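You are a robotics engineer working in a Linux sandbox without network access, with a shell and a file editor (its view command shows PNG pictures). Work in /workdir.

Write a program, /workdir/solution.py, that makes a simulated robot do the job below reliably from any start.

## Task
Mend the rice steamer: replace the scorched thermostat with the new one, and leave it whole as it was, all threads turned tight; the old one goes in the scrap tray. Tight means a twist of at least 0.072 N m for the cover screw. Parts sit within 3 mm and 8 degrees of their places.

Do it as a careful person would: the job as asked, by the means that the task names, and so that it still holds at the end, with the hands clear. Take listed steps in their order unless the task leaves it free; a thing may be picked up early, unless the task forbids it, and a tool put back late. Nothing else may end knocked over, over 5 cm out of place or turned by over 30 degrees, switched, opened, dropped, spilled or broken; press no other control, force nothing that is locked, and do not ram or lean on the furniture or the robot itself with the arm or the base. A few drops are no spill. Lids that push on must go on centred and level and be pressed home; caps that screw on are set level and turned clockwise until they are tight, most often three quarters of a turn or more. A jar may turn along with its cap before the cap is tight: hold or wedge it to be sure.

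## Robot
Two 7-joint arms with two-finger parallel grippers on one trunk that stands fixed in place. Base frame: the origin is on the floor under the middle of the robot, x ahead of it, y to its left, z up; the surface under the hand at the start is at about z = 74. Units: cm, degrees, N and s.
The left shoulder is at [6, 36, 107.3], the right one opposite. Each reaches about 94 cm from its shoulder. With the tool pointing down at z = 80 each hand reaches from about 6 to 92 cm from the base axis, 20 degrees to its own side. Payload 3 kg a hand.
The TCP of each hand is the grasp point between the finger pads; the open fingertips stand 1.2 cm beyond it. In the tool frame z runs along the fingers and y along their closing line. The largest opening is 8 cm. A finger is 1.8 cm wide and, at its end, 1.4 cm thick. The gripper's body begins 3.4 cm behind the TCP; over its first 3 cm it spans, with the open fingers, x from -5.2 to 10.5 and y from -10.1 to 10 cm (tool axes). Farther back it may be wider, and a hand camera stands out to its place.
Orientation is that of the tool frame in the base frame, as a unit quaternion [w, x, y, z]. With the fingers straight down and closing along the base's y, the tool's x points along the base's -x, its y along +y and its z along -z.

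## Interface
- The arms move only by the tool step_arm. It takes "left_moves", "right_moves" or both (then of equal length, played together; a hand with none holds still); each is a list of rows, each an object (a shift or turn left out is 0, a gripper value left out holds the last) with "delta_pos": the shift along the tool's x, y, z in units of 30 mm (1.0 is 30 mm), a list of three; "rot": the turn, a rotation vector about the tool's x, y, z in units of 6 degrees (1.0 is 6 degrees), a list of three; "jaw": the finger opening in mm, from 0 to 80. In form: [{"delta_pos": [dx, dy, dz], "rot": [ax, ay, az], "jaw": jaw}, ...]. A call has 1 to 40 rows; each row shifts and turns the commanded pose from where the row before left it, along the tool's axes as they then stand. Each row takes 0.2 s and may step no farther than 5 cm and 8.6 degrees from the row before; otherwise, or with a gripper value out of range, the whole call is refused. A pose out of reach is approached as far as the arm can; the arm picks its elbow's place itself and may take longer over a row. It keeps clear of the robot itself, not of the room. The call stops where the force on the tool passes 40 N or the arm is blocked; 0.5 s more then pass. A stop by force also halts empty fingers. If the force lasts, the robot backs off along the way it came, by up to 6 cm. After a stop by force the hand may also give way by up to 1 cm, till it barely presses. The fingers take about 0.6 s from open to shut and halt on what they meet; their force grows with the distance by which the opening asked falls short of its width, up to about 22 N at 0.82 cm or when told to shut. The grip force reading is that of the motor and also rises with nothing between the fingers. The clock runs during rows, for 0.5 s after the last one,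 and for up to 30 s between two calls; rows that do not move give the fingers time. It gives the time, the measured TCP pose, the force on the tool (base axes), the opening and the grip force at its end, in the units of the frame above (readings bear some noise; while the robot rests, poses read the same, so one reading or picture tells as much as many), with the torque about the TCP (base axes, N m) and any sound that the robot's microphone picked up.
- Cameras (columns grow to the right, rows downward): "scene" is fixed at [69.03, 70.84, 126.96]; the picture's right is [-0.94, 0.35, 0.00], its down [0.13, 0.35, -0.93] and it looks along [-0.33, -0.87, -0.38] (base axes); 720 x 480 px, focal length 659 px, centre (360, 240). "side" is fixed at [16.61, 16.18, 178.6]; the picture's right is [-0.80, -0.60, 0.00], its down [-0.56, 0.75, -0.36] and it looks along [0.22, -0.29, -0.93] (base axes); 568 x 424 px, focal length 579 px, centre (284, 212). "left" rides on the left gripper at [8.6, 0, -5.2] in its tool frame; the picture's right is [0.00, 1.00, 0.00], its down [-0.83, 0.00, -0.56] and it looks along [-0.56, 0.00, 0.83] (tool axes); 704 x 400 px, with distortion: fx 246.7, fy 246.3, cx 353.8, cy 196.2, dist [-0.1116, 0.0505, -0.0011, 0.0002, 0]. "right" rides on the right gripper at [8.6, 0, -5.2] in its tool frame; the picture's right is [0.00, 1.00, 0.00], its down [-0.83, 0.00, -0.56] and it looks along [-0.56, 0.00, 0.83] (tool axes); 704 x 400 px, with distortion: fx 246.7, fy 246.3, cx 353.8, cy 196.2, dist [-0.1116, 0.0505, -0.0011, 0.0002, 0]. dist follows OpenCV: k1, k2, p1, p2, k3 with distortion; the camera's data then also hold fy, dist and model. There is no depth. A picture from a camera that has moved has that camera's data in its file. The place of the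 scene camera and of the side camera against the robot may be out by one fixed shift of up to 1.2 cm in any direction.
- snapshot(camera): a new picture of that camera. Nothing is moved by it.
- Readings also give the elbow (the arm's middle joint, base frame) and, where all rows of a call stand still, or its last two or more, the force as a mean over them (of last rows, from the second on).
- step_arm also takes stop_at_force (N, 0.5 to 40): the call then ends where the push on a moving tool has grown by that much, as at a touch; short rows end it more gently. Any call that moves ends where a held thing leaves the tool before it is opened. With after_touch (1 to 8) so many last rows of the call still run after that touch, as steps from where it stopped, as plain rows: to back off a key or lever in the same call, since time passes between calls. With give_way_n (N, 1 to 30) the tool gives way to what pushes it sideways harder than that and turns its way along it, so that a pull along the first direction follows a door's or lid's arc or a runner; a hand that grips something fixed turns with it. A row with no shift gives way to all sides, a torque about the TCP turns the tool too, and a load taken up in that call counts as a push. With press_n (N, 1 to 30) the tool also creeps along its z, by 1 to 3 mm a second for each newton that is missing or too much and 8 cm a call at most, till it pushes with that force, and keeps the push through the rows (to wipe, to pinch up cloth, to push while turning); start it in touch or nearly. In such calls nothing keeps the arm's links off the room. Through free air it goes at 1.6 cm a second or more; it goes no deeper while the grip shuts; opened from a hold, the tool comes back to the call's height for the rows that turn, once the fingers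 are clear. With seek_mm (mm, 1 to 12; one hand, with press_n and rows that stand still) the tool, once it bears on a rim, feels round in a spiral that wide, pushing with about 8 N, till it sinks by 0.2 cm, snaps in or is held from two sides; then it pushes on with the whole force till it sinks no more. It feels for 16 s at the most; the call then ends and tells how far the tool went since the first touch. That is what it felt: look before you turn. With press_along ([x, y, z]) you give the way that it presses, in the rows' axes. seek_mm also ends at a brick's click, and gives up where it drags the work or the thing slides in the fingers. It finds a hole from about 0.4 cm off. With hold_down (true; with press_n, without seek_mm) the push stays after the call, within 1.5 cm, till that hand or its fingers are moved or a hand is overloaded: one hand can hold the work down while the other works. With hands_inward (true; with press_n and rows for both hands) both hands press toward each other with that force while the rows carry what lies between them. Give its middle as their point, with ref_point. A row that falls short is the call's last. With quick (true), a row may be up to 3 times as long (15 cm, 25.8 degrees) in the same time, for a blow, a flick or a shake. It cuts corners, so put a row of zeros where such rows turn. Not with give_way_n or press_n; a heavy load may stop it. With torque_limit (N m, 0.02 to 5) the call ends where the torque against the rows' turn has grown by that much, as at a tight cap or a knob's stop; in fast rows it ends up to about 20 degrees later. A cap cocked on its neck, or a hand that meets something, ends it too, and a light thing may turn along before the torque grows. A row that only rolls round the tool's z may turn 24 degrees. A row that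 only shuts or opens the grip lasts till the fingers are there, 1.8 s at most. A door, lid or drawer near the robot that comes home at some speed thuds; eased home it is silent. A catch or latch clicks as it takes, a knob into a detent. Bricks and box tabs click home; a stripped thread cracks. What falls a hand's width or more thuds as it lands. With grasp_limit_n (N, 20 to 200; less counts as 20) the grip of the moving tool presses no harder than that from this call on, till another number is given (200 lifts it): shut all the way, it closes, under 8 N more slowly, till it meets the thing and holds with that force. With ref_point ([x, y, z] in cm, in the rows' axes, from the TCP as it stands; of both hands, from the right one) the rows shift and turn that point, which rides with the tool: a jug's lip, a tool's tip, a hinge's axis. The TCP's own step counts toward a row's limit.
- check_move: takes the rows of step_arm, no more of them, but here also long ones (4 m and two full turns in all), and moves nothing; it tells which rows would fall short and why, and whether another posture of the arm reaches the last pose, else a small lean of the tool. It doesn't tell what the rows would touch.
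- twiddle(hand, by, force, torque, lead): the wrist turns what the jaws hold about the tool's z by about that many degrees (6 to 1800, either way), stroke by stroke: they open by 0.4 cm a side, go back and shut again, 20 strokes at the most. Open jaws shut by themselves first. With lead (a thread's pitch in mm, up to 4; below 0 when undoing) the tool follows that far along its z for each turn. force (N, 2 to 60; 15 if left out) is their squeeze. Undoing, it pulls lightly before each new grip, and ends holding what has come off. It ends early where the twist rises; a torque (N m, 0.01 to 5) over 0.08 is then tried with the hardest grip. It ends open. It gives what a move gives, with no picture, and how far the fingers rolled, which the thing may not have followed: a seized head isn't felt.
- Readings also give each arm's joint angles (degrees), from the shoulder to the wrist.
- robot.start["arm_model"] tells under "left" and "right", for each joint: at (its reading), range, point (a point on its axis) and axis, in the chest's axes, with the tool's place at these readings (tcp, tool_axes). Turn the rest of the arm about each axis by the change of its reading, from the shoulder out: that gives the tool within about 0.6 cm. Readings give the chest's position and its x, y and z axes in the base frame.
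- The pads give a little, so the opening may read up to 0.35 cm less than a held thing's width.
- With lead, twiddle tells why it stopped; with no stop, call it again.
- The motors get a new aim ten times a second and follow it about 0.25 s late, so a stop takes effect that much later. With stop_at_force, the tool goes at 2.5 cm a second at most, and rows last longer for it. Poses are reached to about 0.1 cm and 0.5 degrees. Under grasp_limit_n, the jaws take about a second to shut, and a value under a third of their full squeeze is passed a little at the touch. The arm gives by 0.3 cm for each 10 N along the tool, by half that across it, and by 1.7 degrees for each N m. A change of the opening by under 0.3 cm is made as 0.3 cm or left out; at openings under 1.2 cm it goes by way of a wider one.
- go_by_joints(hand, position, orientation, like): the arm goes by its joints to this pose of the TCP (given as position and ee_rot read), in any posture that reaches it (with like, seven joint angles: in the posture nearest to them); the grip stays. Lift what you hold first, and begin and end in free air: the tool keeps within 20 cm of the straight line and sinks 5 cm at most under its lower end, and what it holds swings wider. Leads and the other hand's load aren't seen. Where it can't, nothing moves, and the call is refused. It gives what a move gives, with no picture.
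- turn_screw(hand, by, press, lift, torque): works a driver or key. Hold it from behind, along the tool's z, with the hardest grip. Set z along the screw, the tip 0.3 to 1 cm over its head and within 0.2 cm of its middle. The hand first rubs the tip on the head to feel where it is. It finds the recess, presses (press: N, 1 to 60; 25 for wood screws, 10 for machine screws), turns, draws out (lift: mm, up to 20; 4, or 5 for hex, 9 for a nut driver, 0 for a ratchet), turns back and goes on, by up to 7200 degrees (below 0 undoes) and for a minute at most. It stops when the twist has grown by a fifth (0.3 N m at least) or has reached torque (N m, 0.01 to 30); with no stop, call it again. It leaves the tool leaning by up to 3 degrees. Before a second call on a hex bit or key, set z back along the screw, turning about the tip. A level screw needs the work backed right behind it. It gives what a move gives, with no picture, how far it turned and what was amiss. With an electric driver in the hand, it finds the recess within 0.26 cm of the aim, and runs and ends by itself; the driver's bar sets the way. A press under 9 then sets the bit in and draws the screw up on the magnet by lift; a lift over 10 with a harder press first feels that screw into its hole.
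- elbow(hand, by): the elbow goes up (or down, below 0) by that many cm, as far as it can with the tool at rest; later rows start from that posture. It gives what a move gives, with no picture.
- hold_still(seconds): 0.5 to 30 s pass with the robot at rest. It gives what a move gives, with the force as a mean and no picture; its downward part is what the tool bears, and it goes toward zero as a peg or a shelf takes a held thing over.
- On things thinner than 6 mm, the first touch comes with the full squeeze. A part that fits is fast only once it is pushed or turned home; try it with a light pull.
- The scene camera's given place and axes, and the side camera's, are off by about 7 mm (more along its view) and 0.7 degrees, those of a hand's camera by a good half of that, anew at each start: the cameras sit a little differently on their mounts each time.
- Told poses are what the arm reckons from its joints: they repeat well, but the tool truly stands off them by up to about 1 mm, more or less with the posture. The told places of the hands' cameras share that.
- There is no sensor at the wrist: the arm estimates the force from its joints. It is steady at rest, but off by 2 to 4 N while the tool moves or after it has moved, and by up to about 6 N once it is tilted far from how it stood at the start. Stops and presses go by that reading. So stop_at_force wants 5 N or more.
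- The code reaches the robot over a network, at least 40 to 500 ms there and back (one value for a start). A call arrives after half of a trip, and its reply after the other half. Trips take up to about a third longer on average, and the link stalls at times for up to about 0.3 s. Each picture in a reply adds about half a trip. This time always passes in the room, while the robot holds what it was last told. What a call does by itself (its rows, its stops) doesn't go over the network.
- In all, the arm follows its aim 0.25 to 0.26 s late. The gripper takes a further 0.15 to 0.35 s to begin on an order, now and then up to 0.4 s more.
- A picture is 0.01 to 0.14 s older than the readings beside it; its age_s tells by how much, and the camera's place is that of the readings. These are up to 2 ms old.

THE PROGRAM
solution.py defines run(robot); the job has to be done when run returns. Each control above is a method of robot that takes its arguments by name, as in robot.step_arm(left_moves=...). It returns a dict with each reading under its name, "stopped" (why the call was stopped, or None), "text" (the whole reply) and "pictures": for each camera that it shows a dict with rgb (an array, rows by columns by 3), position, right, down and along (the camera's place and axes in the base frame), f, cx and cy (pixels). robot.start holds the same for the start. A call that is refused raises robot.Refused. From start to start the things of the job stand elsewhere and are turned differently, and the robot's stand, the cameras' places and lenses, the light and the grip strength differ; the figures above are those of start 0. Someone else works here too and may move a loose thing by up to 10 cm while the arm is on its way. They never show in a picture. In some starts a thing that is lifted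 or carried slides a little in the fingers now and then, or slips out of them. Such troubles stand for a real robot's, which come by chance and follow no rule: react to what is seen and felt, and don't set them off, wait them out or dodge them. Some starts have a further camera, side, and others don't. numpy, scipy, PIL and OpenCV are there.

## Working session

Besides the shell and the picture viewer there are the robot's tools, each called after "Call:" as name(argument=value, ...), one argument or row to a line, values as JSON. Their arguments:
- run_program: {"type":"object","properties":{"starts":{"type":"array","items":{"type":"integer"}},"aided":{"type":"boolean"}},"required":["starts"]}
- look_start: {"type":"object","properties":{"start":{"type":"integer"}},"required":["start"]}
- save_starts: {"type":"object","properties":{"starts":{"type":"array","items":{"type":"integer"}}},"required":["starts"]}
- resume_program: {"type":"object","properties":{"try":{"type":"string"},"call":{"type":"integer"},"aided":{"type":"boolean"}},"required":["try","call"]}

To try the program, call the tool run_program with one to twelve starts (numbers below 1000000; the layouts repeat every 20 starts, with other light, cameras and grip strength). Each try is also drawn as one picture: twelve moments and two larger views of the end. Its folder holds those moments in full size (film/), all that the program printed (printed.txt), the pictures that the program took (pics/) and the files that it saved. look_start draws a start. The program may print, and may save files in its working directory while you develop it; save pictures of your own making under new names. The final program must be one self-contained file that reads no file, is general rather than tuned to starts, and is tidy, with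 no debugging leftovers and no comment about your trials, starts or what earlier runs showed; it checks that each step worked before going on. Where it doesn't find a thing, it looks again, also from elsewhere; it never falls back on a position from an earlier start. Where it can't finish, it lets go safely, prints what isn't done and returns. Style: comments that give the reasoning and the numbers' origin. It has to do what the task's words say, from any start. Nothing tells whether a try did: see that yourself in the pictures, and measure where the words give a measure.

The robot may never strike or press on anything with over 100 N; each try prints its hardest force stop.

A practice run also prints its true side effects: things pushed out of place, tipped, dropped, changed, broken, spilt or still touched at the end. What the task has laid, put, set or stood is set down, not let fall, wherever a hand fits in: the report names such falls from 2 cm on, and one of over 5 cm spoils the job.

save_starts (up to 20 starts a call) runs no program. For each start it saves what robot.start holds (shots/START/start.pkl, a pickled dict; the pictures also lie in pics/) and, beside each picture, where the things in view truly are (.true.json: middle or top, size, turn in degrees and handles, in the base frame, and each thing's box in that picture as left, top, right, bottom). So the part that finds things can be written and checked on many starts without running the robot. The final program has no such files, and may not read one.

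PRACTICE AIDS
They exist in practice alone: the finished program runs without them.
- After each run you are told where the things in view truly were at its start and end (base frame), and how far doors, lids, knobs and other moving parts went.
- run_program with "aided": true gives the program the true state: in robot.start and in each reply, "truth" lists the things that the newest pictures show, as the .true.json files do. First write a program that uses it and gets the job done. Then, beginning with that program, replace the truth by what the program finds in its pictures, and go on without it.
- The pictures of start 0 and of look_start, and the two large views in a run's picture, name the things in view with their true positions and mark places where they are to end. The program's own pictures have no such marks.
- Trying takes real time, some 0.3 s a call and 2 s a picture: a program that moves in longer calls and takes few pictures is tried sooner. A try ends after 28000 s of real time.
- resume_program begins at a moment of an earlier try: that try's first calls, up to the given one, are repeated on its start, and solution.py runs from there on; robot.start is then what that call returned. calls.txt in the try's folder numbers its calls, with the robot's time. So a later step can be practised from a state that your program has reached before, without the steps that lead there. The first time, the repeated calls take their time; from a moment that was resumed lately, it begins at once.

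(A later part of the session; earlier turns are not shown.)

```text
truly, at the start (base frame, cm): new thermostat middle [69.1, -6.9, 77.1], turned 45.0 degrees; rice steamer bottom cover middle [57.8, 13.5, 90.7], turned -90.0 degrees; cover screw middle [57.8, 21.1, 89.9], turned -90.0 degrees; scrap top [47.8, -12.0, 75.6], turned -90.0 degrees; upturned rice steamer middle [56.7, 13.5, 82.9], turned -90.0 degrees; rice steamer leaflet middle [84.0, -12.0, 87.3], turned -92.0 degrees; rice steamer job board middle [54.8, 13.5, 75.1], turned -90.0 degrees; stubby screwdriver middle [41.8, 5.0, 76.8], turned -90.0 degrees; scrap tray middle [47.8, -12.0, 76.6], turned -90.0 degrees
truly, at the end (base frame, cm): new thermostat middle [51.3, 12.1, 87.4], turned 33.0 degrees; thermostat spring middle [47.5, -13.7, 78.0], turned -28.0 degrees; switch lever middle [48.0, 12.4, 87.7], turned -94.0 degrees; rice steamer bottom cover middle [60.4, 3.0, 83.8], turned -148.0 degrees; cover screw middle [77.0, -11.7, 74.4], turned -91.0 degrees; scorched thermostat middle [47.5, -13.8, 77.5], turned -28.0 degrees; scrap top [47.1, -12.0, 75.6], turned -91.0 degrees; scrap tray middle [47.1, -12.0, 76.6], turned -91.0 degrees; upturned rice steamer middle [50.7, 11.3, 83.2], turned -32.0 degrees
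grew by the amount 
    slow [(0.09, -91.0), (0.0, -91.0), (-0.04, -91.0), (-0.06, -91.0), (0.04, -91.0), (0.0, -91.0), (-0.04, -91.0), (0.1, -91.0), (0.07, -91.0), (0.02, -91.0), (0.06, -91.0), (0.07, -91.0), (0.08, -91.0), (0.15, -91.0)] -20.6
    7 -20.7 [77.0, -11.7, 74.4] -91.0 [ 2.   0.  -2.1] -122.4 stopped in row 14 (left hand): the force on the tool passed 
    slow [(0.01, -91.0), (0.12, -91.0), (0.05, -91.0), (0.09, -91.0), (0.1, -91.0), (0.13, -91.0), (0.2, -91.0), (0.17, -91.0), (0.24, -91.0), (0.23, -91.0), (0.12, -91.0), (0.1, -91.0), (0.08, -91.0), (0.07, -91.0)] -20.51
    8 -20.52 [77.0, -11.7, 74.4] -91.0 [ 0.1 -0.6 -3.9] 76.1 
    9 -20.62 [77.0, -11.7, 74.4] -91.0 [ 4.6 -1.9  7.8] -160.3 
    10 -20.63 [77.0, -11.7, 74.4] -91.0 [ 1.7 -3.6  7.8] -163.9 
    11 -20.59 [77.0, -11.7, 74.4] -91.0 [ 1.5 -1.1 -3.6] 94.8 stopped in row 4 (left hand): the torque grew by the amount 
    slow [(0.08, -91.0), (0.17, -91.0), (0.03, -91.0), (0.13, -91.0), (0.18, -91.0), (0.19, -91.0), (0.11, -91.0), (0.18, -91.0), (0.16, -91.0), (0.03, -91.0), (0.04, -91.0), (-0.02, -91.0), (0.06, -91.0), (0.02, -91.0)] -20.6
    12 -20.52 [77.0, -11.7, 74.4] -91.0 [ 1.1 -1.2 -2.1] -12.6 stopped in row 8 (left hand): the torque grew by the amount 
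    slow [(-0.04, -91.0), (0.07, -91.0), (-0.17, -91.0), (-0.07, -91.0), (-0.04, -91.0), (0.2, -91.0), (0.2, -91.0), (0.11, -91.0), (0.18, -91.0), (0.2, -91.0), (0.12, -91.0), (0.15, -91.0), (0.16, -91.0), (0.3, -91.0)] -20.44
    13 -19.21 [77.0, -11.7, 74.4] -91.0 [-0.3 -0.7 -3.4] 116.3 
 798 l screw done [80.82  2.07 78.35] F [ 3.6 -1.6 -1.9] Tz 0.1 o 0.0 0.0 | cover sc [77.0, -11.7, 74.4] y-91.0 t72 rel[13.63  5.63  1.5 ] ; cover sc [60.5, -6.7, 75.6] y50.0 t72 rel[ 6.9  21.08 -2.34] ; upturned [49.8, 11.2, 83.2] y-35.0 t2 rel[-12.64  28.53  -9.78] | 
 805 l drv back [ 43.34   7.58 108.78] F [-1.2 -0.2 -0.8] Tz 0.3 o 0.0 0.1 |  | 
 813 r drv shut [ 44.96  -0.   105.98] F [-2.4 -1.2 -1.4] Tz -0.21 o 0.0 32.2 |  | 
 821 r drv low [41.1   2.86 86.66] F [-1.9 -2.8 -0.2] Tz -0.14 o 0.0 32.7 |  | stopped in row 11 (right hand): the force on the tool passed its limit at 40 N (the readin
 822 r drv down [41.    2.84 86.69] F [-1.2 -1.7 -0.9] Tz -0.08 o 0.0 0.1 |  | stopped in row 3 (right hand): the force on the tool changed by as much as was asked; the 
 824 r drv laid [40.91  2.86 86.62] F [-4.7 -2.7  3.6] Tz -0.05 o 2.54 0.1 |  | stopped in row 1 (right hand): the force on the tool passed its limit at 40 N (the reading
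END

start 5: the program ran to its end; ended at 818 s after 463 calls; force stops 0; side effects: none; picture: runs/022_start5/film.png
truly, at the start (base frame, cm): new thermostat middle [59.2, -11.9, 77.1], turned -19.0 degrees; rice steamer bottom cover middle [52.8, 8.5, 90.7], turned -90.0 degrees; cover screw middle [52.8, 16.1, 89.9], turned -90.0 degrees; cover screw middle [52.8, 0.9, 89.9], turned -90.0 degrees; scrap top [42.8, -17.0, 75.6], turned -90.0 degrees; upturned rice steamer middle [51.7, 8.5, 82.9], turned -90.0 degrees; rice steamer leaflet middle [85.7, -18.5, 87.3], turned -82.0 degrees; scrap tray middle [42.8, -17.0, 76.6], turned -90.0 degrees; rice steamer job board middle [49.8, 8.5, 75.1], turned -90.0 degrees
truly, at the end (base frame, cm): new thermostat middle [52.8, 8.8, 87.1], turned -20.0 degrees; rice steamer bottom cover middle [52.8, 8.9, 90.7], turned -92.0 degrees; cover screw middle [53.1, 16.5, 89.9], turned -77.0 degrees; cover screw middle [52.5, 1.3, 89.9], turned -1.0 degrees; scorched thermostat middle [42.8, -17.1, 77.5], turned -90.0 degrees; scrap top [42.8, -17.0, 75.6], turned -90.0 degrees; scrap tray middle [42.8, -17.0, 76.6], turned -90.0 degrees; stubby screwdriver middle [36.7, 0.2, 76.8], turned -88.0 degrees; upturned rice steamer middle [51.8, 8.9, 82.9], turned -92.0 degrees
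0] -17.0 [1.8 1.1 6.6] -186.2 
    6 0.08 [52.9, 16.1, 89.9] 75.0 [-1.1  1.5  8.4] -186.2 
    7 0.07 [52.9, 16.1, 89.9] -62.0 [ 0.2 -0.2 -0.2] -50.6 stopped in row 9 (left hand): the torque grew by the amount 
    slow [(0.06, -62.0), (0.38, -66.0), (0.38, -71.0), (0.37, -75.0)] 0.07
 675 l screw done [52.83 16.02 98.3 ] F [ 0.6 -1.5 -5.2] Tz 0.13 o 3.1 29.1 | cover sc [52.9, 16.0, 90.5] y-77.0 t2 rel[0.07 0.13 7.8 ] ; cover sc [52.5, 0.8, 90.4] y-114.0 t2 rel[-15.13   0.47   8.07] ; stubby s [52.5, 16.0, 95.6] y-171.0 t84 rel[-0.   -0.31  2.7 ] ; upturned [51.7, 8.7, 83.2] y-91.0 t2 rel[-7.19 -0.65 15.19] | 
    0 0.46 [52.7, 1.3, 90.3] 52.0 [-0.6  1.1  5.6] -182.2 
    1 0.41 [52.7, 1.3, 90.2] 147.0 [-2.1  1.3  8.1] -181.6 
    2 0.32 [52.7, 1.3, 90.2] -123.0 [-0.8  2.8  7.8] -181.6 
    3 0.27 [52.7, 1.3, 90.1] 52.0 [-1.7  0.5  8.3] -181.2 
    4 0.21 [52.7, 1.3, 90.1] 148.0 [-1.8  1.4  6.4] -180.8 
    5 0.16 [52.7, 1.3, 90.0] -121.0 [-1.6  1.6  5.5] -180.8 
    6 0.09 [52.7, 1.3, 90.0] -31.0 [-0.2 -0.7  5.3] -180.0 
    7 0.04 [52.7, 1.3, 89.9] 60.0 [-0.7  4.1  7.6] -179.5 
    8 0.03 [52.7, 1.3, 89.9] 33.0 [-0.2  1.3  0.4] 66.8 stopped in row 4 (left hand): the torque grew by the amount 
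    slow [(-0.07, 33.0), (0.04, 33.0), (0.14, 30.0), (0.37, 25.0), (0.17, 20.0), (0.11, 15.0), (0.29, 10.0), (0.29, 5.0), (0.47, 0.0)] 0.01
 781 l screw done [52.84  1.26 98.6 ] F [-0.8 -0.1  1.3] Tz -0.11 o 3.1 29.0 | cover sc [53.1, 16.5, 89.9] y-77.0 t0 rel[ 4.27 14.65  8.67] ; cover sc [52.5, 1.3, 89.9] y-1.0 t0 rel[ 0.34 -0.05  8.7 ] ; stubby s [52.7, 0.9, 96.0] y-104.0 t83 rel[ 0.03 -0.38  2.6 ] ; upturned [51.8, 8.9, 82.9] y-92.0 t0 rel[ 3.26  7.02 15.69] | 
 786 l drv back [ 44.97   4.26 109.58] F [ 1.2  0.3 -0.3] Tz -0.2 o 3.1 28.7 | stubby s [44.9, 2.2, 108.0] y-90.0 t38 rel[ 0.07 -0.34  2.57] | 
 797 r drv shut [ 4.4960e+01 -1.0000e-02  1.0598e+02] F [-1.2 -0.5  0.9] Tz 0.07 o 0.55 29.2 | stubby s [45.0, 2.1, 108.0] y-89.0 t38 rel[-2.92 -0.05  0.05] | 
 805 r drv low [36.69 -2.89 79.07] F [ 0.8 -0.6  0.7] Tz 0.1 o 0.53 29.4 | stubby s [36.7, 0.0, 79.3] y-88.0 t1 rel[-2.9  -0.06  0.13] | 
 810 r drv down [36.73 -2.77 76.51] F [ 0.9 -0.6  0.4] Tz 0.02 o 0.55 28.8 | stubby s [36.7, 0.1, 76.8] y-88.0 t2 rel[-2.88 -0.02  0.06] | stopped in row 16 (right hand): the force on the tool changed by as much as was asked; the
 813 r drv laid [36.81 -2.82 83.01] F [ 0.1 -0.4 -0.3] Tz -0.11 o 2.64 0.0 | stubby s [36.7, 0.2, 76.8] y-88.0 t0 rel[-2.25  0.08  6.53] | 
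END

start 6: the program crashed; ended at 364 s after 190 calls; force stops 5, the hardest at 45 N; side effects: rc body was pushed out of place; picture: runs/022_start6/film.png
truly, at the start (base frame, cm): new thermostat middle [69.5, -6.5, 77.1], turned -108.0 degrees; rice steamer bottom cover middle [57.8, 13.5, 90.7], turned -90.0 degrees; cover screw middle [57.8, 21.1, 89.9], turned -90.0 degrees; cover screw middle [57.8, 5.9, 89.9], turned -90.0 degrees; scrap top [47.8, -12.0, 75.6], turned -90.0 degrees; upturned rice steamer middle [56.7, 13.5, 82.9], turned -90.0 degrees; rice steamer leaflet middle [89.0, -15.5, 87.3], turned -99.0 degrees; rice steamer job board middle [54.8, 13.5, 75.1], turned -90.0 degrees; scrap tray middle [47.8, -12.0, 76.6], turned -90.0 degrees; stubby screwdriver middle [41.8, 5.0, 76.8], turned -90.0 degrees
truly, at the end (base frame, cm): new thermostat middle [69.5, -6.5, 77.1], turned -108.0 degrees; rice steamer bottom cover middle [60.4, 37.3, 91.7], turned -90.0 degrees; cover screw middle [60.4, 44.9, 91.3], turned 179.0 degrees; cover screw middle [60.5, 29.7, 91.3], turned -15.0 degrees; scrap top [47.8, -12.0, 75.6], turned -90.0 degrees; upturned rice steamer middle [59.4, 37.3, 83.9], turned -90.0 degrees; rice steamer job board middle [54.8, 13.5, 75.1], turned -90.0 degrees; stubby screwdriver middle [41.8, 5.1, 76.8], turned -90.0 degrees; scrap tray middle [47.8, -12.0, 76.6], turned -90.0 degrees
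ch as was asked; the
 319 r drv laid [41.72  2.03 82.97] F [-0.2 -0.4 -0.8] Tz -0.06 o 2.62 0.2 | stubby s [41.8, 5.1, 76.8] y-90.0 t0 rel[-2.29 -0.07  6.5 ] | 
 336 l cover grip [57.86 13.5  91.47] F [0.3 0.3 2.1] Tz 0.03 o 3.95 23.8 | rice ste [57.8, 13.5, 90.7] y-90.0 t0 rel[0.06 0.   0.77] | 
 338 l cover lift [57.76 13.49 91.88] F [  0.5  -1.5 -11.4] Tz 0.09 o 3.95 23.7 | rice ste [57.7, 13.5, 91.1] y-90.0 t0 rel[0.06 0.01 0.78] | 
 340 l cover up [57.8  13.48 96.87] F [  0.3  -1.7 -11.6] Tz 0.08 o 3.95 24.0 | rice ste [57.7, 13.5, 96.1] y-90.0 t0 rel[0.1  0.02 0.77] | 
 343 l cover over [60.56 37.26 92.83] F [-3.7 -1.3  2.6] Tz 0.2 o 3.95 23.9 | rice ste [60.5, 37.3, 92.1] y-90.0 t0 rel[0.07 0.04 0.73] | stopped in row 11 (left hand): the force on the tool passed its limit at 45 N (the reading
 349 l cover down [60.6  37.37 92.78] F [-2.6 -0.6 -3.8] Tz 0.18 o 3.95 23.8 | rice ste [60.5, 37.4, 92.1] y-90.0 t0 rel[0.11 0.03 0.68] ; cover sc [60.4, 44.9, 91.3] y179.0 t0 rel[0.2  7.53 1.49] ; cover sc [60.5, 29.7, 91.3] y-15.0 t0 rel[ 0.13 -7.67  1.46] ; stubby s [41.8, 5.1, 76.8] y-90.0 t0 rel[ 19.02 -32.26  15.73] | stopped in row 4 (left hand): the force on the tool changed by as much as was asked; the c
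 353 l cover placed [60.58 37.36 92.41] F [-0.6 -0.9  5.4] Tz 0.14 o 5.62 0.1 | rice ste [60.4, 37.3, 91.7] y-90.0 t0 rel[ 0.19 -0.06  0.71] ; cover sc [60.4, 44.9, 91.3] y179.0 t0 rel[0.17 7.54 1.12] ; cover sc [60.5, 29.7, 91.3] y-15.0 t0 rel[ 0.1  -7.66  1.09] ; stubby s [41.8, 5.1, 76.8] y-90.0 t0 rel[ 18.97 -32.25  15.39] | stopped in row 2 (left hand): the force on the tool passed its limit at 40 N (the readings
Traceback (most recent call last):
  File "solution.py", line 251, in run
    Job(robot).mend(); print('END')
    ~~~~~~~~~~~~~~~^^
  File "solution.py", line 239, in mend
    s.pick(R,'lever',at(s.P('lever'),89.75),down(0),1.6,0,94,'lever'); rel=s.P('lever')-S
                        ~~~^^^^^^^^^
  File "solution.py", line 150, in P
    def P(s,n): return np.array(s.T(n)['centre'])
                                ~~~^^^
  File "solution.py", line 149, in T
    def T(s,n): return [t for k,t in s.known.items() if n in k][0]
                       ~~~~~~~~~~~~~~~~~~~~~~~~~~~~~~~~~~~~~~~~^^^
IndexError: list index out of range

start 7: the program ran to its end; ended at 754 s after 453 calls; force stops 1, the hardest at 42 N; side effects: none; picture: runs/022_start7/film.png
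truly, at the start (base frame, cm): new thermostat middle [68.7, -3.4, 77.1], turned -47.0 degrees; rice steamer bottom cover middle [57.8, 13.5, 90.7], turned -90.0 degrees; cover screw middle [57.8, 21.1, 89.9], turned -90.0 degrees; cover screw middle [57.8, 5.9, 89.9], turned -90.0 degrees; scrap top [53.1, -10.9, 75.6], turned 82.0 degrees; upturned rice steamer middle [56.7, 13.5, 82.9], turned -90.0 degrees; rice steamer leaflet middle [89.1, -14.5, 87.3], turned -88.0 degrees; scrap tray middle [53.1, -10.9, 76.6], turned 82.0 degrees; rice steamer job board middle [54.8, 13.5, 75.1], turned -90.0 degrees
truly, at the end (base frame, cm): new thermostat middle [57.8, 13.7, 87.1], turned -45.0 degrees; rice steamer bottom cover middle [57.8, 13.7, 90.7], turned -90.0 degrees; cover screw middle [57.9, 21.3, 89.9], turned 135.0 degrees; cover screw middle [57.7, 6.1, 89.9], turned -156.0 degrees; scorched thermostat middle [52.6, -10.7, 77.5], turned -92.0 degrees; scrap top [52.7, -10.7, 75.6], turned 80.0 degrees; scrap tray middle [52.7, -10.7, 76.6], turned 80.0 degrees; stubby screwdriver middle [41.8, 5.1, 76.8], turned -88.0 degrees; upturned rice steamer middle [56.7, 13.7, 82.9], turned -91.0 degrees
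5.0 
    6 0.12 [57.9, 21.1, 90.0] 79.0 [-0.7 -1.4  6.6] -185.2 
    7 0.09 [57.9, 21.1, 89.9] -104.0 [-1.1  0.4  6.1] -184.7 
    8 0.07 [57.9, 21.1, 89.9] 166.0 [ 0.8 -0.6 -0.2] -8.9 stopped in row 7 (left hand): the torque grew by the amount 
    slow [(0.21, 165.0), (0.27, 160.0), (0.22, 155.0), (0.28, 151.0), (0.17, 146.0), (0.29, 141.0), (0.34, 136.0)] 0.06
 627 l screw done [57.98 21.04 98.7 ] F [ 1.  -0.1 -1.2] Tz -0.02 o 3.1 34.4 | cover sc [57.9, 21.3, 89.9] y135.0 t0 rel[0.24 0.05 8.8 ] ; cover sc [57.8, 6.1, 90.3] y75.0 t0 rel[-13.01  -7.4    8.36] ; stubby s [57.7, 20.8, 96.2] y-151.0 t83 rel[-0.08 -0.36  2.5 ] ; upturned [56.8, 13.7, 82.9] y-90.0 t0 rel[-5.89 -4.6  15.78] | 
    0 0.46 [57.8, 6.1, 90.3] -122.0 [0.5 0.6 7.6] -181.1 
    1 0.42 [57.8, 6.1, 90.2] 56.0 [-0.8 -0.5  8.3] -181.0 
    2 0.39 [57.8, 6.1, 90.2] -122.0 [0.2 1.2 6.8] -181.2 
    3 0.31 [57.8, 6.1, 90.2] -30.0 [1.9 1.3 5.1] -180.9 
    4 0.28 [57.8, 6.1, 90.1] 62.0 [-2.3  0.5  8.8] -181.0 
    5 0.2 [57.8, 6.1, 90.0] 151.0 [-1.4  0.1  5.7] -180.3 
    6 0.15 [57.8, 6.1, 90.0] -116.0 [0.4 0.1 7.4] -180.8 
    7 0.07 [57.8, 6.1, 89.9] -27.0 [1.5 2.3 7.8] -180.6 
    8 0.08 [57.8, 6.1, 89.9] -144.0 [ 0.9 -0.8  0.1] -27.9 stopped in row 8 (left hand): the torque grew by the amount 
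    slow [(0.05, -144.0), (0.31, -145.0), (0.41, -151.0), (0.45, -155.0)] 0.07
 721 l screw done [57.8   6.   98.69] F [1.  0.5 0.1] Tz 0.03 o 3.1 33.8 | cover sc [57.9, 21.3, 89.9] y135.0 t0 rel[15.17  2.02  8.78] ; cover sc [57.7, 6.1, 89.9] y-156.0 t0 rel[ 0.13 -0.17  8.79] ; stubby s [57.4, 6.0, 96.1] y-167.0 t84 rel[ 0.06 -0.42  2.59] ; upturned [56.7, 13.7, 82.9] y-91.0 t0 rel[ 7.81 -0.23 15.77] | 
 726 l drv back [ 45.05   4.26 109.54] F [2.5 0.8 1.2] Tz -0.19 o 3.1 34.1 | stubby s [45.0, 2.2, 108.0] y-90.0 t38 rel[ 0.04 -0.36  2.55] | 
 734 r drv shut [4.5090e+01 3.0000e-02 1.0599e+02] F [-1.1  2.2  2.1] Tz 0.04 o 0.53 34.0 | stubby s [45.1, 2.2, 108.0] y-89.0 t38 rel[-2.96 -0.02  0.1 ] | 
 742 r drv low [41.78  2.08 79.07] F [-0.9  0.5 -1.3] Tz 0.06 o 0.53 34.2 | stubby s [41.8, 5.0, 79.3] y-89.0 t0 rel[-2.93 -0.06  0.13] | 
 746 r drv down [41.84  2.16 76.61] F [1.3 1.3 1. ] Tz 0.19 o 0.53 34.0 | stubby s [41.8, 5.1, 76.9] y-88.0 t1 rel[-2.95 -0.01  0.06] | stopped in row 15 (right hand): the force on the tool changed by as much as was asked; the
 748 r drv laid [41.83  2.01 82.96] F [ 1.3  2.3 -0.1] Tz -0.06 o 2.64 0.1 | stubby s [41.8, 5.1, 76.8] y-88.0 t0 rel[-2.33 -0.01  6.49] | 
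END

start 8: the program crashed; ended at 386 s after 188 calls; force stops 0; side effects: none; picture: runs/022_start8/film.png
truly, at the start (base frame, cm): new thermostat middle [59.1, -5.9, 77.1], turned 124.0 degrees; rice steamer bottom cover middle [52.8, 13.5, 90.7], turned -90.0 degrees; cover screw middle [52.8, 21.1, 89.9], turned -90.0 degrees; cover screw middle [52.8, 5.9, 89.9], turned -90.0 degrees; scrap top [42.8, -12.0, 75.6], turned -90.0 degrees; upturned rice steamer middle [51.7, 13.5, 82.9], turned -90.0 degrees; rice steamer leaflet middle [85.0, -13.9, 87.3], turned -90.0 degrees; rice steamer job board middle [49.8, 13.5, 75.1], turned -90.0 degrees; stubby screwdriver middle [36.8, 5.0, 76.8], turned -90.0 degrees
truly, at the end (base frame, cm): new thermostat middle [59.1, -5.9, 77.1], turned 124.0 degrees; rice steamer bottom cover middle [52.9, 13.6, 90.7], turned -90.0 degrees; cover screw middle [52.8, 21.2, 90.3], turned -147.0 degrees; cover screw middle [53.0, 6.0, 90.3], turned -21.0 degrees; scrap top [42.8, -12.0, 75.6], turned -90.0 degrees; upturned rice steamer middle [51.9, 13.6, 82.9], turned -90.0 degrees; rice steamer job board middle [49.8, 13.5, 75.1], turned -90.0 degrees; stubby screwdriver middle [36.9, 5.2, 76.8], turned -89.0 degrees; scrap tray middle [42.8, -12.0, 76.6], turned -90.0 degrees; rice steamer leaflet middle [85.0, -13.9, 87.3], turned -90.0 degrees
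stubby s [36.8, 5.2, 79.3] y-89.0 t1 rel[-3.22  0.    0.09] | 
 332 r drv down [36.85  2.05 76.52] F [ 0.  -0.1  0.7] Tz -0.07 o 0.53 22.0 | stubby s [36.9, 5.2, 76.9] y-89.0 t1 rel[-3.17 -0.06  0.01] | stopped in row 15 (right hand): the force on the tool changed by as much as was asked; the
 335 r drv laid [36.78  2.06 83.05] F [ 0.6 -1.2  0. ] Tz 0.08 o 2.62 0.0 | stubby s [36.9, 5.2, 76.8] y-89.0 t0 rel[-2.35 -0.12  6.59] | 
 353 l cover grip [52.87 13.5  91.47] F [ 2.3 -2.5  2.5] Tz -0.05 o 3.95 22.1 | rice ste [52.9, 13.5, 90.7] y-90.0 t0 rel[-0.03 -0.    0.77] | 
 355 l cover lift [52.89 13.44 92.08] F [ 3.2 -2.2 -5.2] Tz -0.07 o 3.95 21.9 | rice ste [52.9, 13.5, 91.3] y-90.0 t1 rel[-0.01  0.06  0.78] | 
 357 l cover up [52.92 13.54 95.88] F [ 2.8 -1.7  1.3] Tz -0.03 o 2.17 0.0 | rice ste [52.9, 13.6, 90.7] y-90.0 t0 rel[0.04 0.1  5.18] | stopped in row 5 (left hand): the held thing left the tool; the commanded pose is now the 
 361 l cover over [55.37 37.03 82.21] F [ 1.5 -1.1  0.4] Tz -0.02 o 0.0 15.6 | rice ste [52.9, 13.6, 90.7] y-90.0 t0 rel[  2.45 -23.45  -8.45] | 
 370 l cover down [57.74 60.48 77.52] F [ 2.9 -1.7  1.2] Tz -0.09 o 0.0 15.0 | rice ste [52.9, 13.6, 90.7] y-90.0 t0 rel[  4.51 -46.91 -13.2 ] ; cover sc [52.8, 21.2, 90.3] y-147.0 t0 rel[  4.65 -39.31 -12.8 ] ; cover sc [53.0, 6.0, 90.3] y-21.0 t0 rel[  4.36 -54.51 -12.8 ] | 
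 374 l cover placed [57.69 60.43 84.19] F [ 2.3 -1.2  0.2] Tz 0.0 o 5.56 0.0 | rice ste [52.9, 13.6, 90.7] y-90.0 t0 rel[  4.88 -46.78  -6.79] ; cover sc [52.8, 21.2, 90.3] y-147.0 t0 rel[  4.97 -39.18  -6.35] ; cover sc [53.0, 6.0, 90.3] y-21.0 t0 rel[  4.8  -54.38  -6.44] | 
Traceback (most recent call last):
  File "solution.py", line 251, in run
    Job(robot).mend(); print('END')
    ~~~~~~~~~~~~~~~^^
  File "solution.py", line 239, in mend
    s.pick(R,'lever',at(s.P('lever'),89.75),down(0),1.6,0,94,'lever'); rel=s.P('lever')-S
                        ~~~^^^^^^^^^
  File "solution.py", line 150, in P
    def P(s,n): return np.array(s.T(n)['centre'])
                                ~~~^^^
  File "solution.py", line 149, in T
    def T(s,n): return [t for k,t in s.known.items() if n in k][0]
                       ~~~~~~~~~~~~~~~~~~~~~~~~~~~~~~~~~~~~~~~~^^^
IndexError: list index out of range

start 9: the program ran to its end; ended at 844 s after 467 calls; force stops 0; side effects: none; picture: runs/022_start9/film.png
truly, at the start (base frame, cm): new thermostat middle [58.8, -5.0, 77.1], turned 168.0 degrees; rice steamer bottom cover middle [47.8, 13.5, 90.7], turned -90.0 degrees; cover screw middle [47.8, 21.1, 89.9], turned -90.0 degrees; cover screw middle [47.8, 5.9, 89.9], turned -90.0 degrees; scrap top [37.8, -12.0, 75.6], turned -90.0 degrees; rice steamer leaflet middle [79.3, -10.0, 87.3], turned -105.0 degrees; upturned rice steamer middle [46.7, 13.5, 82.9], turned -90.0 degrees; scrap tray middle [37.8, -12.0, 76.6], turned -90.0 degrees; rice steamer job board middle [44.8, 13.5, 75.1], turned -90.0 degrees
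truly, at the end (base frame, cm): new thermostat middle [47.8, 13.8, 87.1], turned 166.0 degrees; rice steamer bottom cover middle [47.8, 13.9, 90.7], turned -91.0 degrees; cover screw middle [48.0, 21.4, 89.9], turned -151.0 degrees; cover screw middle [47.7, 6.2, 89.9], turned -73.0 degrees; scorched thermostat middle [37.8, -12.0, 77.5], turned -89.0 degrees; scrap top [37.8, -12.0, 75.6], turned -90.0 degrees; scrap tray middle [37.8, -12.0, 76.6], turned -90.0 degrees; upturned rice steamer middle [46.8, 13.9, 82.9], turned -91.0 degrees; rice steamer job board middle [44.8, 13.5, 75.1], turned -90.0 degrees
, 90.0] -10.0 [ 0.6 -0.4  7.3] -184.1 
    6 0.09 [47.9, 21.1, 89.9] 75.0 [-2.5  1.4  8.6] -183.8 
    7 0.03 [47.9, 21.1, 89.9] -114.0 [ 1.4 -0.5 -1. ] -108.1 stopped in row 11 (left hand): the torque grew by the amount
    slow [(0.06, -115.0), (0.1, -120.0), (0.15, -125.0), (0.14, -130.0), (0.15, -135.0), (0.22, -140.0), (0.29, -145.0), (0.37, -150.0)] 0.03
 704 l screw done [47.97 21.07 98.65] F [ 0.   0.8 -2.7] Tz -0.05 o 3.1 24.9 | cover sc [47.9, 21.5, 89.9] y-150.0 t0 rel[ 0.07 -0.48  8.75] ; cover sc [47.7, 6.3, 90.3] y166.0 t0 rel[-3.51 14.29  8.45] ; stubby s [48.0, 21.4, 96.1] y124.0 t84 rel[ 0.11 -0.33  2.55] ; upturned [46.8, 14.0, 82.9] y-91.0 t0 rel[-2.64  6.55 15.8 ] | 
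    0 0.4 [47.7, 6.3, 90.3] -117.0 [-0.6  1.7  6. ] -185.6 
    1 0.33 [47.7, 6.3, 90.2] -27.0 [-1.7  2.3 11.6] -185.7 
    2 0.27 [47.7, 6.3, 90.1] 63.0 [1.8 0.9 6.4] -186.1 
    3 0.21 [47.7, 6.3, 90.1] 153.0 [ 0.7 -0.1  6.2] -185.5 
    4 0.15 [47.7, 6.3, 90.0] -117.0 [-0.3 -0.4  6.8] -185.7 
    5 0.09 [47.7, 6.3, 90.0] -26.0 [0.7 1.3 8.8] -184.8 
    6 0.0 [47.7, 6.3, 89.9] 64.0 [1.2 2.3 7.9] -185.3 
    7 -0.02 [47.7, 6.3, 89.9] -48.0 [ 0.3 -0.9 -0.8] -19.6 stopped in row 8 (left hand): the torque grew by the amount 
    slow [(-0.04, -48.0), (0.14, -48.0), (0.23, -53.0), (0.14, -58.0), (0.23, -63.0), (0.34, -68.0), (0.37, -73.0)] -0.01
 806 l screw done [47.82  6.21 98.69] F [-0.9 -0.4 -1.7] Tz -0.17 o 3.1 25.2 | cover sc [48.0, 21.4, 89.9] y-151.0 t0 rel[15.2   0.19  8.77] ; cover sc [47.7, 6.2, 89.9] y-73.0 t0 rel[ 0.   -0.11  8.79] ; stubby s [47.5, 6.4, 96.1] y-170.0 t83 rel[ 0.19 -0.32  2.59] ; upturned [46.8, 13.9, 82.9] y-91.0 t0 rel[ 7.71 -1.   15.78] | 
 812 l drv back [ 45.06   4.29 109.56] F [ 0.  -1.4 -1.5] Tz -0.15 o 3.1 24.8 | stubby s [44.9, 2.2, 108.0] y-89.0 t38 rel[ 0.15 -0.37  2.58] | 
 821 r drv shut [ 4.5000e+01 -5.0000e-02  1.0594e+02] F [-3.4  1.7  2.4] Tz -0.08 o 0.55 25.1 | stubby s [45.0, 2.2, 108.0] y-88.0 t38 rel[-3.05 -0.01  0.16] | 
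 831 r drv low [31.86  1.89 79.06] F [-2.9 -0.1  1.1] Tz 0.03 o 0.55 25.0 | stubby s [31.8, 5.0, 79.3] y-89.0 t1 rel[-3.12  0.02  0.13] | 
 835 r drv down [31.81  1.97 76.56] F [-1.8 -0.4  0.9] Tz -0.04 o 0.55 25.3 | stubby s [31.7, 5.0, 76.8] y-88.0 t1 rel[-3.04  0.06  0.13] | stopped in row 16 (right hand): the force on the tool changed by as much as was asked; the
 838 r drv laid [31.9   1.92 82.96] F [-2.1 -1.  -0.3] Tz -0.01 o 2.64 0.1 | stubby s [31.7, 5.1, 76.8] y-88.0 t0 rel[-2.4   0.14  6.5 ] | 
END

start 10: the program ran to its end; ended at 759 s after 540 calls; force stops 36, the hardest at 78 N; side effects: rc worn on the floor; rc body was pushed out of place; picture: runs/022_start10/film.png
truly, at the start (base frame, cm): new thermostat middle [52.2, -8.7, 77.1], turned 78.0 degrees; rice steamer bottom cover middle [47.8, 8.5, 90.7], turned -90.0 degrees; cover screw middle [47.8, 16.1, 89.9], turned -90.0 degrees; cover screw middle [47.8, 0.9, 89.9], turned -90.0 degrees; scrap top [37.8, -17.0, 75.6], turned -90.0 degrees; rice steamer leaflet middle [76.1, -14.0, 87.3], turned -96.0 degrees; upturned rice steamer middle [46.7, 8.5, 82.9], turned -90.0 degrees; scrap tray middle [37.8, -17.0, 76.6], turned -90.0 degrees; rice steamer job board middle [44.8, 8.5, 75.1], turned -90.0 degrees
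truly, at the end (base frame, cm): new thermostat middle [34.5, -15.7, 77.2], turned 171.0 degrees; switch lever middle [55.2, -11.1, 87.4], turned -37.0 degrees; rice steamer bottom cover middle [28.0, -19.4, 76.0], turned 74.0 degrees; cover screw middle [38.7, -8.5, 75.6], turned 42.0 degrees; upturned rice steamer middle [52.3, -10.2, 83.7], turned -28.0 degrees
[ 2.65 -2.46 13.8 ] ; cover sc [38.7, -8.5, 75.6] y42.0 t72 rel[ 6.81 11.94 13.72] ; stubby s [51.2, 0.2, 91.1] y81.0 t85 rel[-2.25 -0.25 -1.82] ; upturned [48.2, -3.8, 83.6] y83.0 t4 rel[1.76 2.62 5.73] | 
    0 -5.78 [38.7, -8.5, 75.6] 42.0 [ 5.3 -0.8  1. ] -139.4 stopped in row 14 (left hand): the torque grew by the amount
    slow [(-0.13, 42.0), (-0.07, 42.0), (0.22, 42.0), (0.0, 42.0), (0.07, 42.0), (0.07, 42.0), (0.06, 42.0), (0.09, 42.0), (-0.12, 42.0), (-0.01, 42.0), (0.0, 42.0), (-0.23, 42.0), (-0.08, 42.0), (-0.08, 42.0)] -9.72
    1 -10.08 [38.7, -8.5, 75.6] 42.0 [ 1.1 -0.8  0.4] 119.9 
    2 -10.07 [38.7, -8.5, 75.6] 42.0 [-2.8  1.1  3.3] 119.8 
    3 -10.19 [38.7, -8.5, 75.6] 42.0 [-1.1  0.   1.2] 119.9 
    4 -10.22 [38.7, -8.5, 75.6] 42.0 [-0.8  0.1  2.9] 119.9 
    5 -10.24 [38.7, -8.5, 75.6] 42.0 [-2.6  0.2  4.7] 120.0 
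    6 -10.21 [38.7, -8.5, 75.6] 42.0 [-1.5 -0.2  1.4] 120.0 
    7 -10.22 [38.7, -8.5, 75.6] 42.0 [ 1.2 -0.1 -0.2] 119.9 
    8 -10.24 [38.7, -8.5, 75.6] 42.0 [-2.5  1.   2.4] 120.0 
    9 -10.24 [38.7, -8.5, 75.6] 42.0 [-3.3  0.6  6. ] 120.0 
    10 -10.22 [38.7, -8.5, 75.6] 42.0 [ 0.4 -0.1  1.3] 119.8 
    11 -10.17 [38.7, -8.5, 75.6] 42.0 [-0.6  0.3  2.9] 119.7 
    12 -10.16 [38.7, -8.5, 75.6] 42.0 [-1.7  0.3 -0.5] 119.9 
    13 -10.16 [38.7, -8.5, 75.6] 42.0 [-0.4  0.4 -0.5] 119.9 
 728 l screw done [39.53 -8.07 85.93] F [-0.4  0.4 -0.5] Tz -0.06 o 2.56 30.5 | cover sc [53.9, -5.0, 75.6] y-94.0 t72 rel[  2.15 -13.33  11.85] ; cover sc [38.7, -8.5, 75.6] y42.0 t72 rel[-0.14  2.01 10.17] ; stubby s [38.8, -5.9, 87.7] y105.0 t80 rel[-2.25 -0.3  -1.8 ] ; upturned [52.2, -10.2, 83.7] y-28.0 t6 rel[  6.55 -10.71   3.52] | 
 734 l drv back [ 44.94   4.18 109.51] F [ 1.4 -1.6 -0.3] Tz -0.45 o 2.56 30.1 | stubby s [47.2, 5.3, 111.0] y-2.0 t41 rel[-2.26 -0.26 -1.85] | 
 740 r drv shut [4.5090e+01 2.0000e-02 1.0604e+02] F [0.8 1.3 0.2] Tz 0.04 o 0.0 23.3 | stubby s [47.2, 5.3, 110.9] y-2.0 t41 rel[-7.17 -2.11  0.29] | 
 748 r drv low [32.01 -2.91 78.94] F [-1.7  0.8 -0.3] Tz 0.03 o 0.0 23.8 | stubby s [51.1, 7.7, 76.8] y69.0 t64 rel[-10.   -19.21   3.56] | 
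 751 r drv down [32.01 -2.81 76.57] F [-0.3  1.5  0.1] Tz 0.17 o 0.0 23.5 | stubby s [51.1, 7.7, 76.8] y69.0 t64 rel[-10.19 -19.24   1.  ] | stopped in row 15 (right hand): the force on the tool changed by as much as was asked; the
 754 r drv laid [31.96 -3.01 82.99] F [-0.5  1.6 -1.2] Tz 0.14 o 2.59 0.0 | stubby s [51.1, 7.7, 76.8] y69.0 t64 rel[ -9.5  -19.35   7.41] | 
END

start 14: the program ran to its end; ended at 804 s after 470 calls; force stops 1, the hardest at 42 N; side effects: none; picture: runs/022_start14/film.png
truly, at the start (base frame, cm): new thermostat middle [65.8, -10.8, 77.1], turned -66.0 degrees; rice steamer bottom cover middle [57.8, 8.5, 90.7], turned -90.0 degrees; cover screw middle [57.8, 16.1, 89.9], turned -90.0 degrees; cover screw middle [57.8, 0.9, 89.9], turned -90.0 degrees; scrap top [53.3, -15.5, 75.6], turned -177.0 degrees; upturned rice steamer middle [56.7, 8.5, 82.9], turned -90.0 degrees; rice steamer job board middle [54.8, 8.5, 75.1], turned -90.0 degrees; scrap tray middle [53.3, -15.5, 76.6], turned -177.0 degrees; stubby screwdriver middle [41.8, 0.0, 76.8], turned -90.0 degrees
truly, at the end (base frame, cm): new thermostat middle [57.8, 8.9, 87.1], turned -67.0 degrees; rice steamer bottom cover middle [57.6, 9.0, 90.9], turned -89.0 degrees; cover screw middle [57.5, 16.6, 89.9], turned 33.0 degrees; cover screw middle [57.8, 1.4, 90.3], turned 168.0 degrees; scorched thermostat middle [52.9, -15.2, 77.5], turned -89.0 degrees; scrap top [52.5, -15.2, 75.6], turned -178.0 degrees; scrap tray middle [52.5, -15.2, 76.6], turned -178.0 degrees; stubby screwdriver middle [42.2, 0.7, 76.1], turned -92.0 degrees
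 (0.02, 9.0), (0.05, 3.0), (0.3, -2.0), (-0.03, -7.0), (0.07, -12.0), (0.22, -17.0), (-0.01, -21.0), (-0.11, -27.0), (0.03, -32.0), (0.0, -37.0), (0.12, -42.0), (0.22, -47.0)] -0.17
    6 -0.2 [57.4, 16.1, 90.0] 133.0 [-2.8 -0.3 10.1] -148.5 
    7 -0.25 [57.4, 16.1, 90.0] 49.0 [-0.7 -0.2 -1.3] -64.8 stopped in row 10 (left hand): the torque grew by the amount
    slow [(0.05, 44.0), (-0.05, 40.0), (-0.05, 34.0), (0.13, 29.0), (0.03, 24.0), (0.11, 19.0), (0.04, 14.0), (-0.05, 9.0), (-0.19, 5.0), (0.16, -1.0), (0.02, -6.0), (0.07, -10.0), (0.14, -16.0), (0.13, -21.0)] -0.26
    8 -0.33 [57.4, 16.1, 90.0] 136.0 [-2.6 -1.5  8.6] -163.5 
    9 -0.36 [57.4, 16.1, 89.9] 49.0 [-2.  -1.8 -2. ] -77.5 stopped in row 11 (left hand): the torque grew by the amount
    slow [(0.29, 48.0), (0.34, 43.0), (0.62, 39.0), (0.41, 34.0)] -0.36
 750 l screw done [57.5  16.15 98.76] F [ 0.4 -1.9 -1.7] Tz 0.05 o 3.11 22.7 | cover sc [57.5, 16.6, 89.9] y33.0 t0 rel[0.43 0.13 8.86] ; cover sc [57.9, 1.3, 90.3] y-118.0 t1 rel[-14.35  -3.84   8.46] ; stubby s [57.8, 16.3, 96.2] y15.0 t83 rel[0.06 0.33 2.56] ; upturned [56.6, 8.9, 82.9] y-89.0 t0 rel[-6.7  -2.92 15.86] | 
    0 0.03 [57.9, 1.4, 90.3] -174.0 [-0.3 -1.8 -0.5] -12.7 stopped in row 7 (left hand): the torque grew by the amount 
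    slow [(0.29, -176.0), (0.44, 179.0), (0.43, 174.0), (0.37, 169.0)] 0.03
 768 l screw done [57.89  1.33 99.06] F [ 0.3 -3.2 -0.5] Tz 0.04 o 3.11 23.1 | cover sc [57.5, 16.6, 89.9] y33.0 t0 rel[ 7.53 13.26  9.21] ; cover sc [57.8, 1.4, 90.3] y168.0 t0 rel[ 0.12 -0.02  8.76] ; stubby s [58.0, 1.7, 96.5] y64.0 t83 rel[0.08 0.37 2.56] ; upturned [56.6, 8.9, 82.9] y-89.0 t0 rel[ 4.71  6.01 16.18] | 
 773 l drv back [ 45.04   4.27 109.56] F [ 0.5 -2.5 -0.9] Tz 0.1 o 3.11 23.0 | stubby s [44.9, 2.7, 107.5] y-90.0 t128 rel[0.15 0.35 2.57] | 
 782 r drv shut [ 4.495e+01 -4.000e-02  1.060e+02] F [ 1.5  0.3 -2.1] Tz 0.19 o 0.54 22.9 | stubby s [44.9, 2.7, 107.5] y-91.0 t128 rel[-3.    0.07  0.87] | 
 791 r drv low [42.05 -2.43 78.97] F [ 0.2 -0.6 -0.3] Tz -0.03 o 0.54 22.9 | stubby s [42.1, 0.7, 78.4] y-92.0 t166 rel[-3.03  0.05  0.96] | 
 795 r drv down [42.09 -2.39 76.52] F [-0.7 -1.5  1.2] Tz 0.01 o 0.54 22.5 | stubby s [42.2, 0.7, 76.1] y-92.0 t164 rel[-3.01 -0.01  0.8 ] | stopped in row 15 (right hand): the force on the tool changed by as much as was asked; the
 798 r drv laid [42.09 -2.48 82.98] F [-0.4  0.2 -1. ] Tz 0.0 o 2.65 0.0 | stubby s [42.2, 0.7, 76.1] y-92.0 t166 rel[-2.29 -0.05  7.22] | 
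END

start 18: the program ran to its end; ended at 1017 s after 551 calls; force stops 0; side effects: none; picture: runs/022_start18/film.png
truly, at the start (base frame, cm): new thermostat middle [67.5, -12.0, 77.1], turned 78.0 degrees; rice steamer bottom cover middle [57.8, 8.5, 90.7], turned -90.0 degrees; cover screw middle [57.8, 16.1, 89.9], turned -90.0 degrees; cover screw middle [57.8, 0.9, 89.9], turned -90.0 degrees; scrap top [47.8, -17.0, 75.6], turned -90.0 degrees; scrap tray middle [47.8, -17.0, 76.6], turned -90.0 degrees; upturned rice steamer middle [56.7, 8.5, 82.9], turned -90.0 degrees; stubby screwdriver middle [41.8, 0.0, 76.8], turned -90.0 degrees; rice steamer job board middle [54.8, 8.5, 75.1], turned -90.0 degrees
truly, at the end (base frame, cm): new thermostat middle [58.0, 8.5, 87.1], turned 77.0 degrees; rice steamer bottom cover middle [58.1, 8.5, 90.7], turned -91.0 degrees; cover screw middle [58.2, 16.1, 89.9], turned -51.0 degrees; cover screw middle [57.9, 0.9, 89.9], turned -89.0 degrees; scorched thermostat middle [47.8, -16.9, 77.5], turned -90.0 degrees; scrap top [47.8, -17.0, 75.6], turned -90.0 degrees; scrap tray middle [47.8, -17.0, 76.6], turned -90.0 degrees; stubby screwdriver middle [42.0, 0.3, 76.8], turned -89.0 degrees
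0), (0.12, -87.0), (-0.09, -92.0), (-0.06, -97.0), (-0.09, -102.0), (-0.07, -107.0), (-0.06, -112.0), (-0.01, -117.0), (-0.03, -122.0), (-0.05, -127.0)] 0.28
    3 0.25 [57.9, 1.2, 90.1] 28.0 [ 0.3 -0.6  8.5] -161.6 
    4 0.17 [57.9, 1.2, 90.1] 121.0 [0.7 1.2 9.1] -163.1 
    5 0.19 [57.9, 1.2, 90.1] 116.0 [-0.4 -0.4 -0.7] 100.4 stopped in row 3 (left hand): the torque grew by the amount 
    slow [(0.16, 111.0), (0.13, 106.0), (0.09, 101.0), (0.12, 96.0), (0.24, 91.0), (0.22, 86.0), (0.17, 81.0), (0.1, 76.0), (0.14, 71.0), (0.26, 66.0), (0.13, 61.0), (0.15, 56.0), (0.14, 51.0), (0.2, 46.0)] 0.17
    6 0.11 [58.0, 1.2, 90.0] -154.0 [-2.9  0.2  7.9] -159.1 
    7 0.04 [58.0, 1.2, 90.0] -59.0 [-1.6  1.3  7.5] -157.1 
    8 0.02 [58.0, 1.2, 90.0] -66.0 [-1.3 -0.3  0.1] 101.3 stopped in row 3 (left hand): the torque grew by the amount 
    slow [(0.12, -70.0), (0.06, -75.0), (-0.01, -80.0), (0.03, -85.0), (0.02, -90.0), (0.06, -95.0), (0.03, -100.0), (-0.06, -105.0), (0.01, -110.0), (-0.05, -115.0), (0.09, -120.0), (0.07, -125.0), (0.04, -130.0), (0.04, -135.0)] 0.01
    9 -0.06 [58.0, 1.2, 89.9] 26.0 [-0.7  1.2  7.5] -164.5 
    10 -0.08 [58.0, 1.2, 89.9] -75.0 [ 0.5 -0.9 -2.2] 2.9 stopped in row 8 (left hand): the torque grew by the amount 
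    slow [(-0.12, -75.0), (0.02, -75.0), (0.36, -78.0), (0.45, -83.0), (0.52, -88.0)] -0.1
 980 l screw done [58.07  1.16 98.42] F [ 0.7  1.  -1.6] Tz 0.0 o 3.11 26.1 | cover sc [58.2, 16.1, 89.9] y-51.0 t0 rel[ 3.84 14.5   8.42] ; cover sc [57.9, 0.9, 89.9] y-89.0 t0 rel[ 0.15 -0.25  8.52] ; stubby s [58.0, 0.8, 96.0] y-103.0 t83 rel[-0.01 -0.35  2.42] ; upturned [57.0, 8.5, 82.9] y-91.0 t0 rel[ 3.06  6.88 15.46] | 
 986 l drv back [ 44.98   4.23 109.61] F [-0.9 -2.   0.1] Tz 0.12 o 3.11 26.2 | stubby s [45.0, 2.3, 108.2] y-90.0 t38 rel[-0.   -0.37  2.36] | 
 995 r drv shut [ 4.5010e+01 -3.0000e-02  1.0599e+02] F [-1.4  1.9 -1.5] Tz 0.15 o 0.52 26.1 | stubby s [45.0, 2.3, 108.2] y-89.0 t38 rel[-3.21  0.    0.11] | 
1004 r drv low [41.87 -2.9  78.91] F [ 0.2 -0.3 -2. ] Tz -0.04 o 0.52 26.2 | stubby s [42.0, 0.3, 79.2] y-90.0 t0 rel[-3.21 -0.12  0.1 ] | 
1008 r drv down [41.9  -2.86 76.51] F [ 0.1 -1.4 -1.1] Tz -0.1 o 0.52 26.0 | stubby s [42.0, 0.3, 76.8] y-89.0 t1 rel[-3.17 -0.12  0.09] | stopped in row 15 (right hand): the force on the tool changed by as much as was asked; the
1012 r drv laid [41.72 -2.78 82.97] F [ 0.4 -0.8 -1.8] Tz -0.17 o 2.63 0.0 | stubby s [42.0, 0.3, 76.8] y-89.0 t0 rel[-2.32 -0.3   6.49] | 
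END
```

```bash
cd /workdir; ls -ltd runs/022* | cut -c30-
```

```text
 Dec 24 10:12 runs/022_start18
 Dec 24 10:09 runs/022_start1
 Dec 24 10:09 runs/022_start9
 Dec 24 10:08 runs/022_start2
 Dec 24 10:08 runs/022_start5
 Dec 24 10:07 runs/022_start14
 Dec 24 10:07 runs/022_start10
 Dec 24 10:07 runs/022_start7
 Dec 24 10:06 runs/022_start4
 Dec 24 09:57 runs/022_start3
 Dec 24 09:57 runs/022_start8
 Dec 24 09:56 runs/022_start6
```

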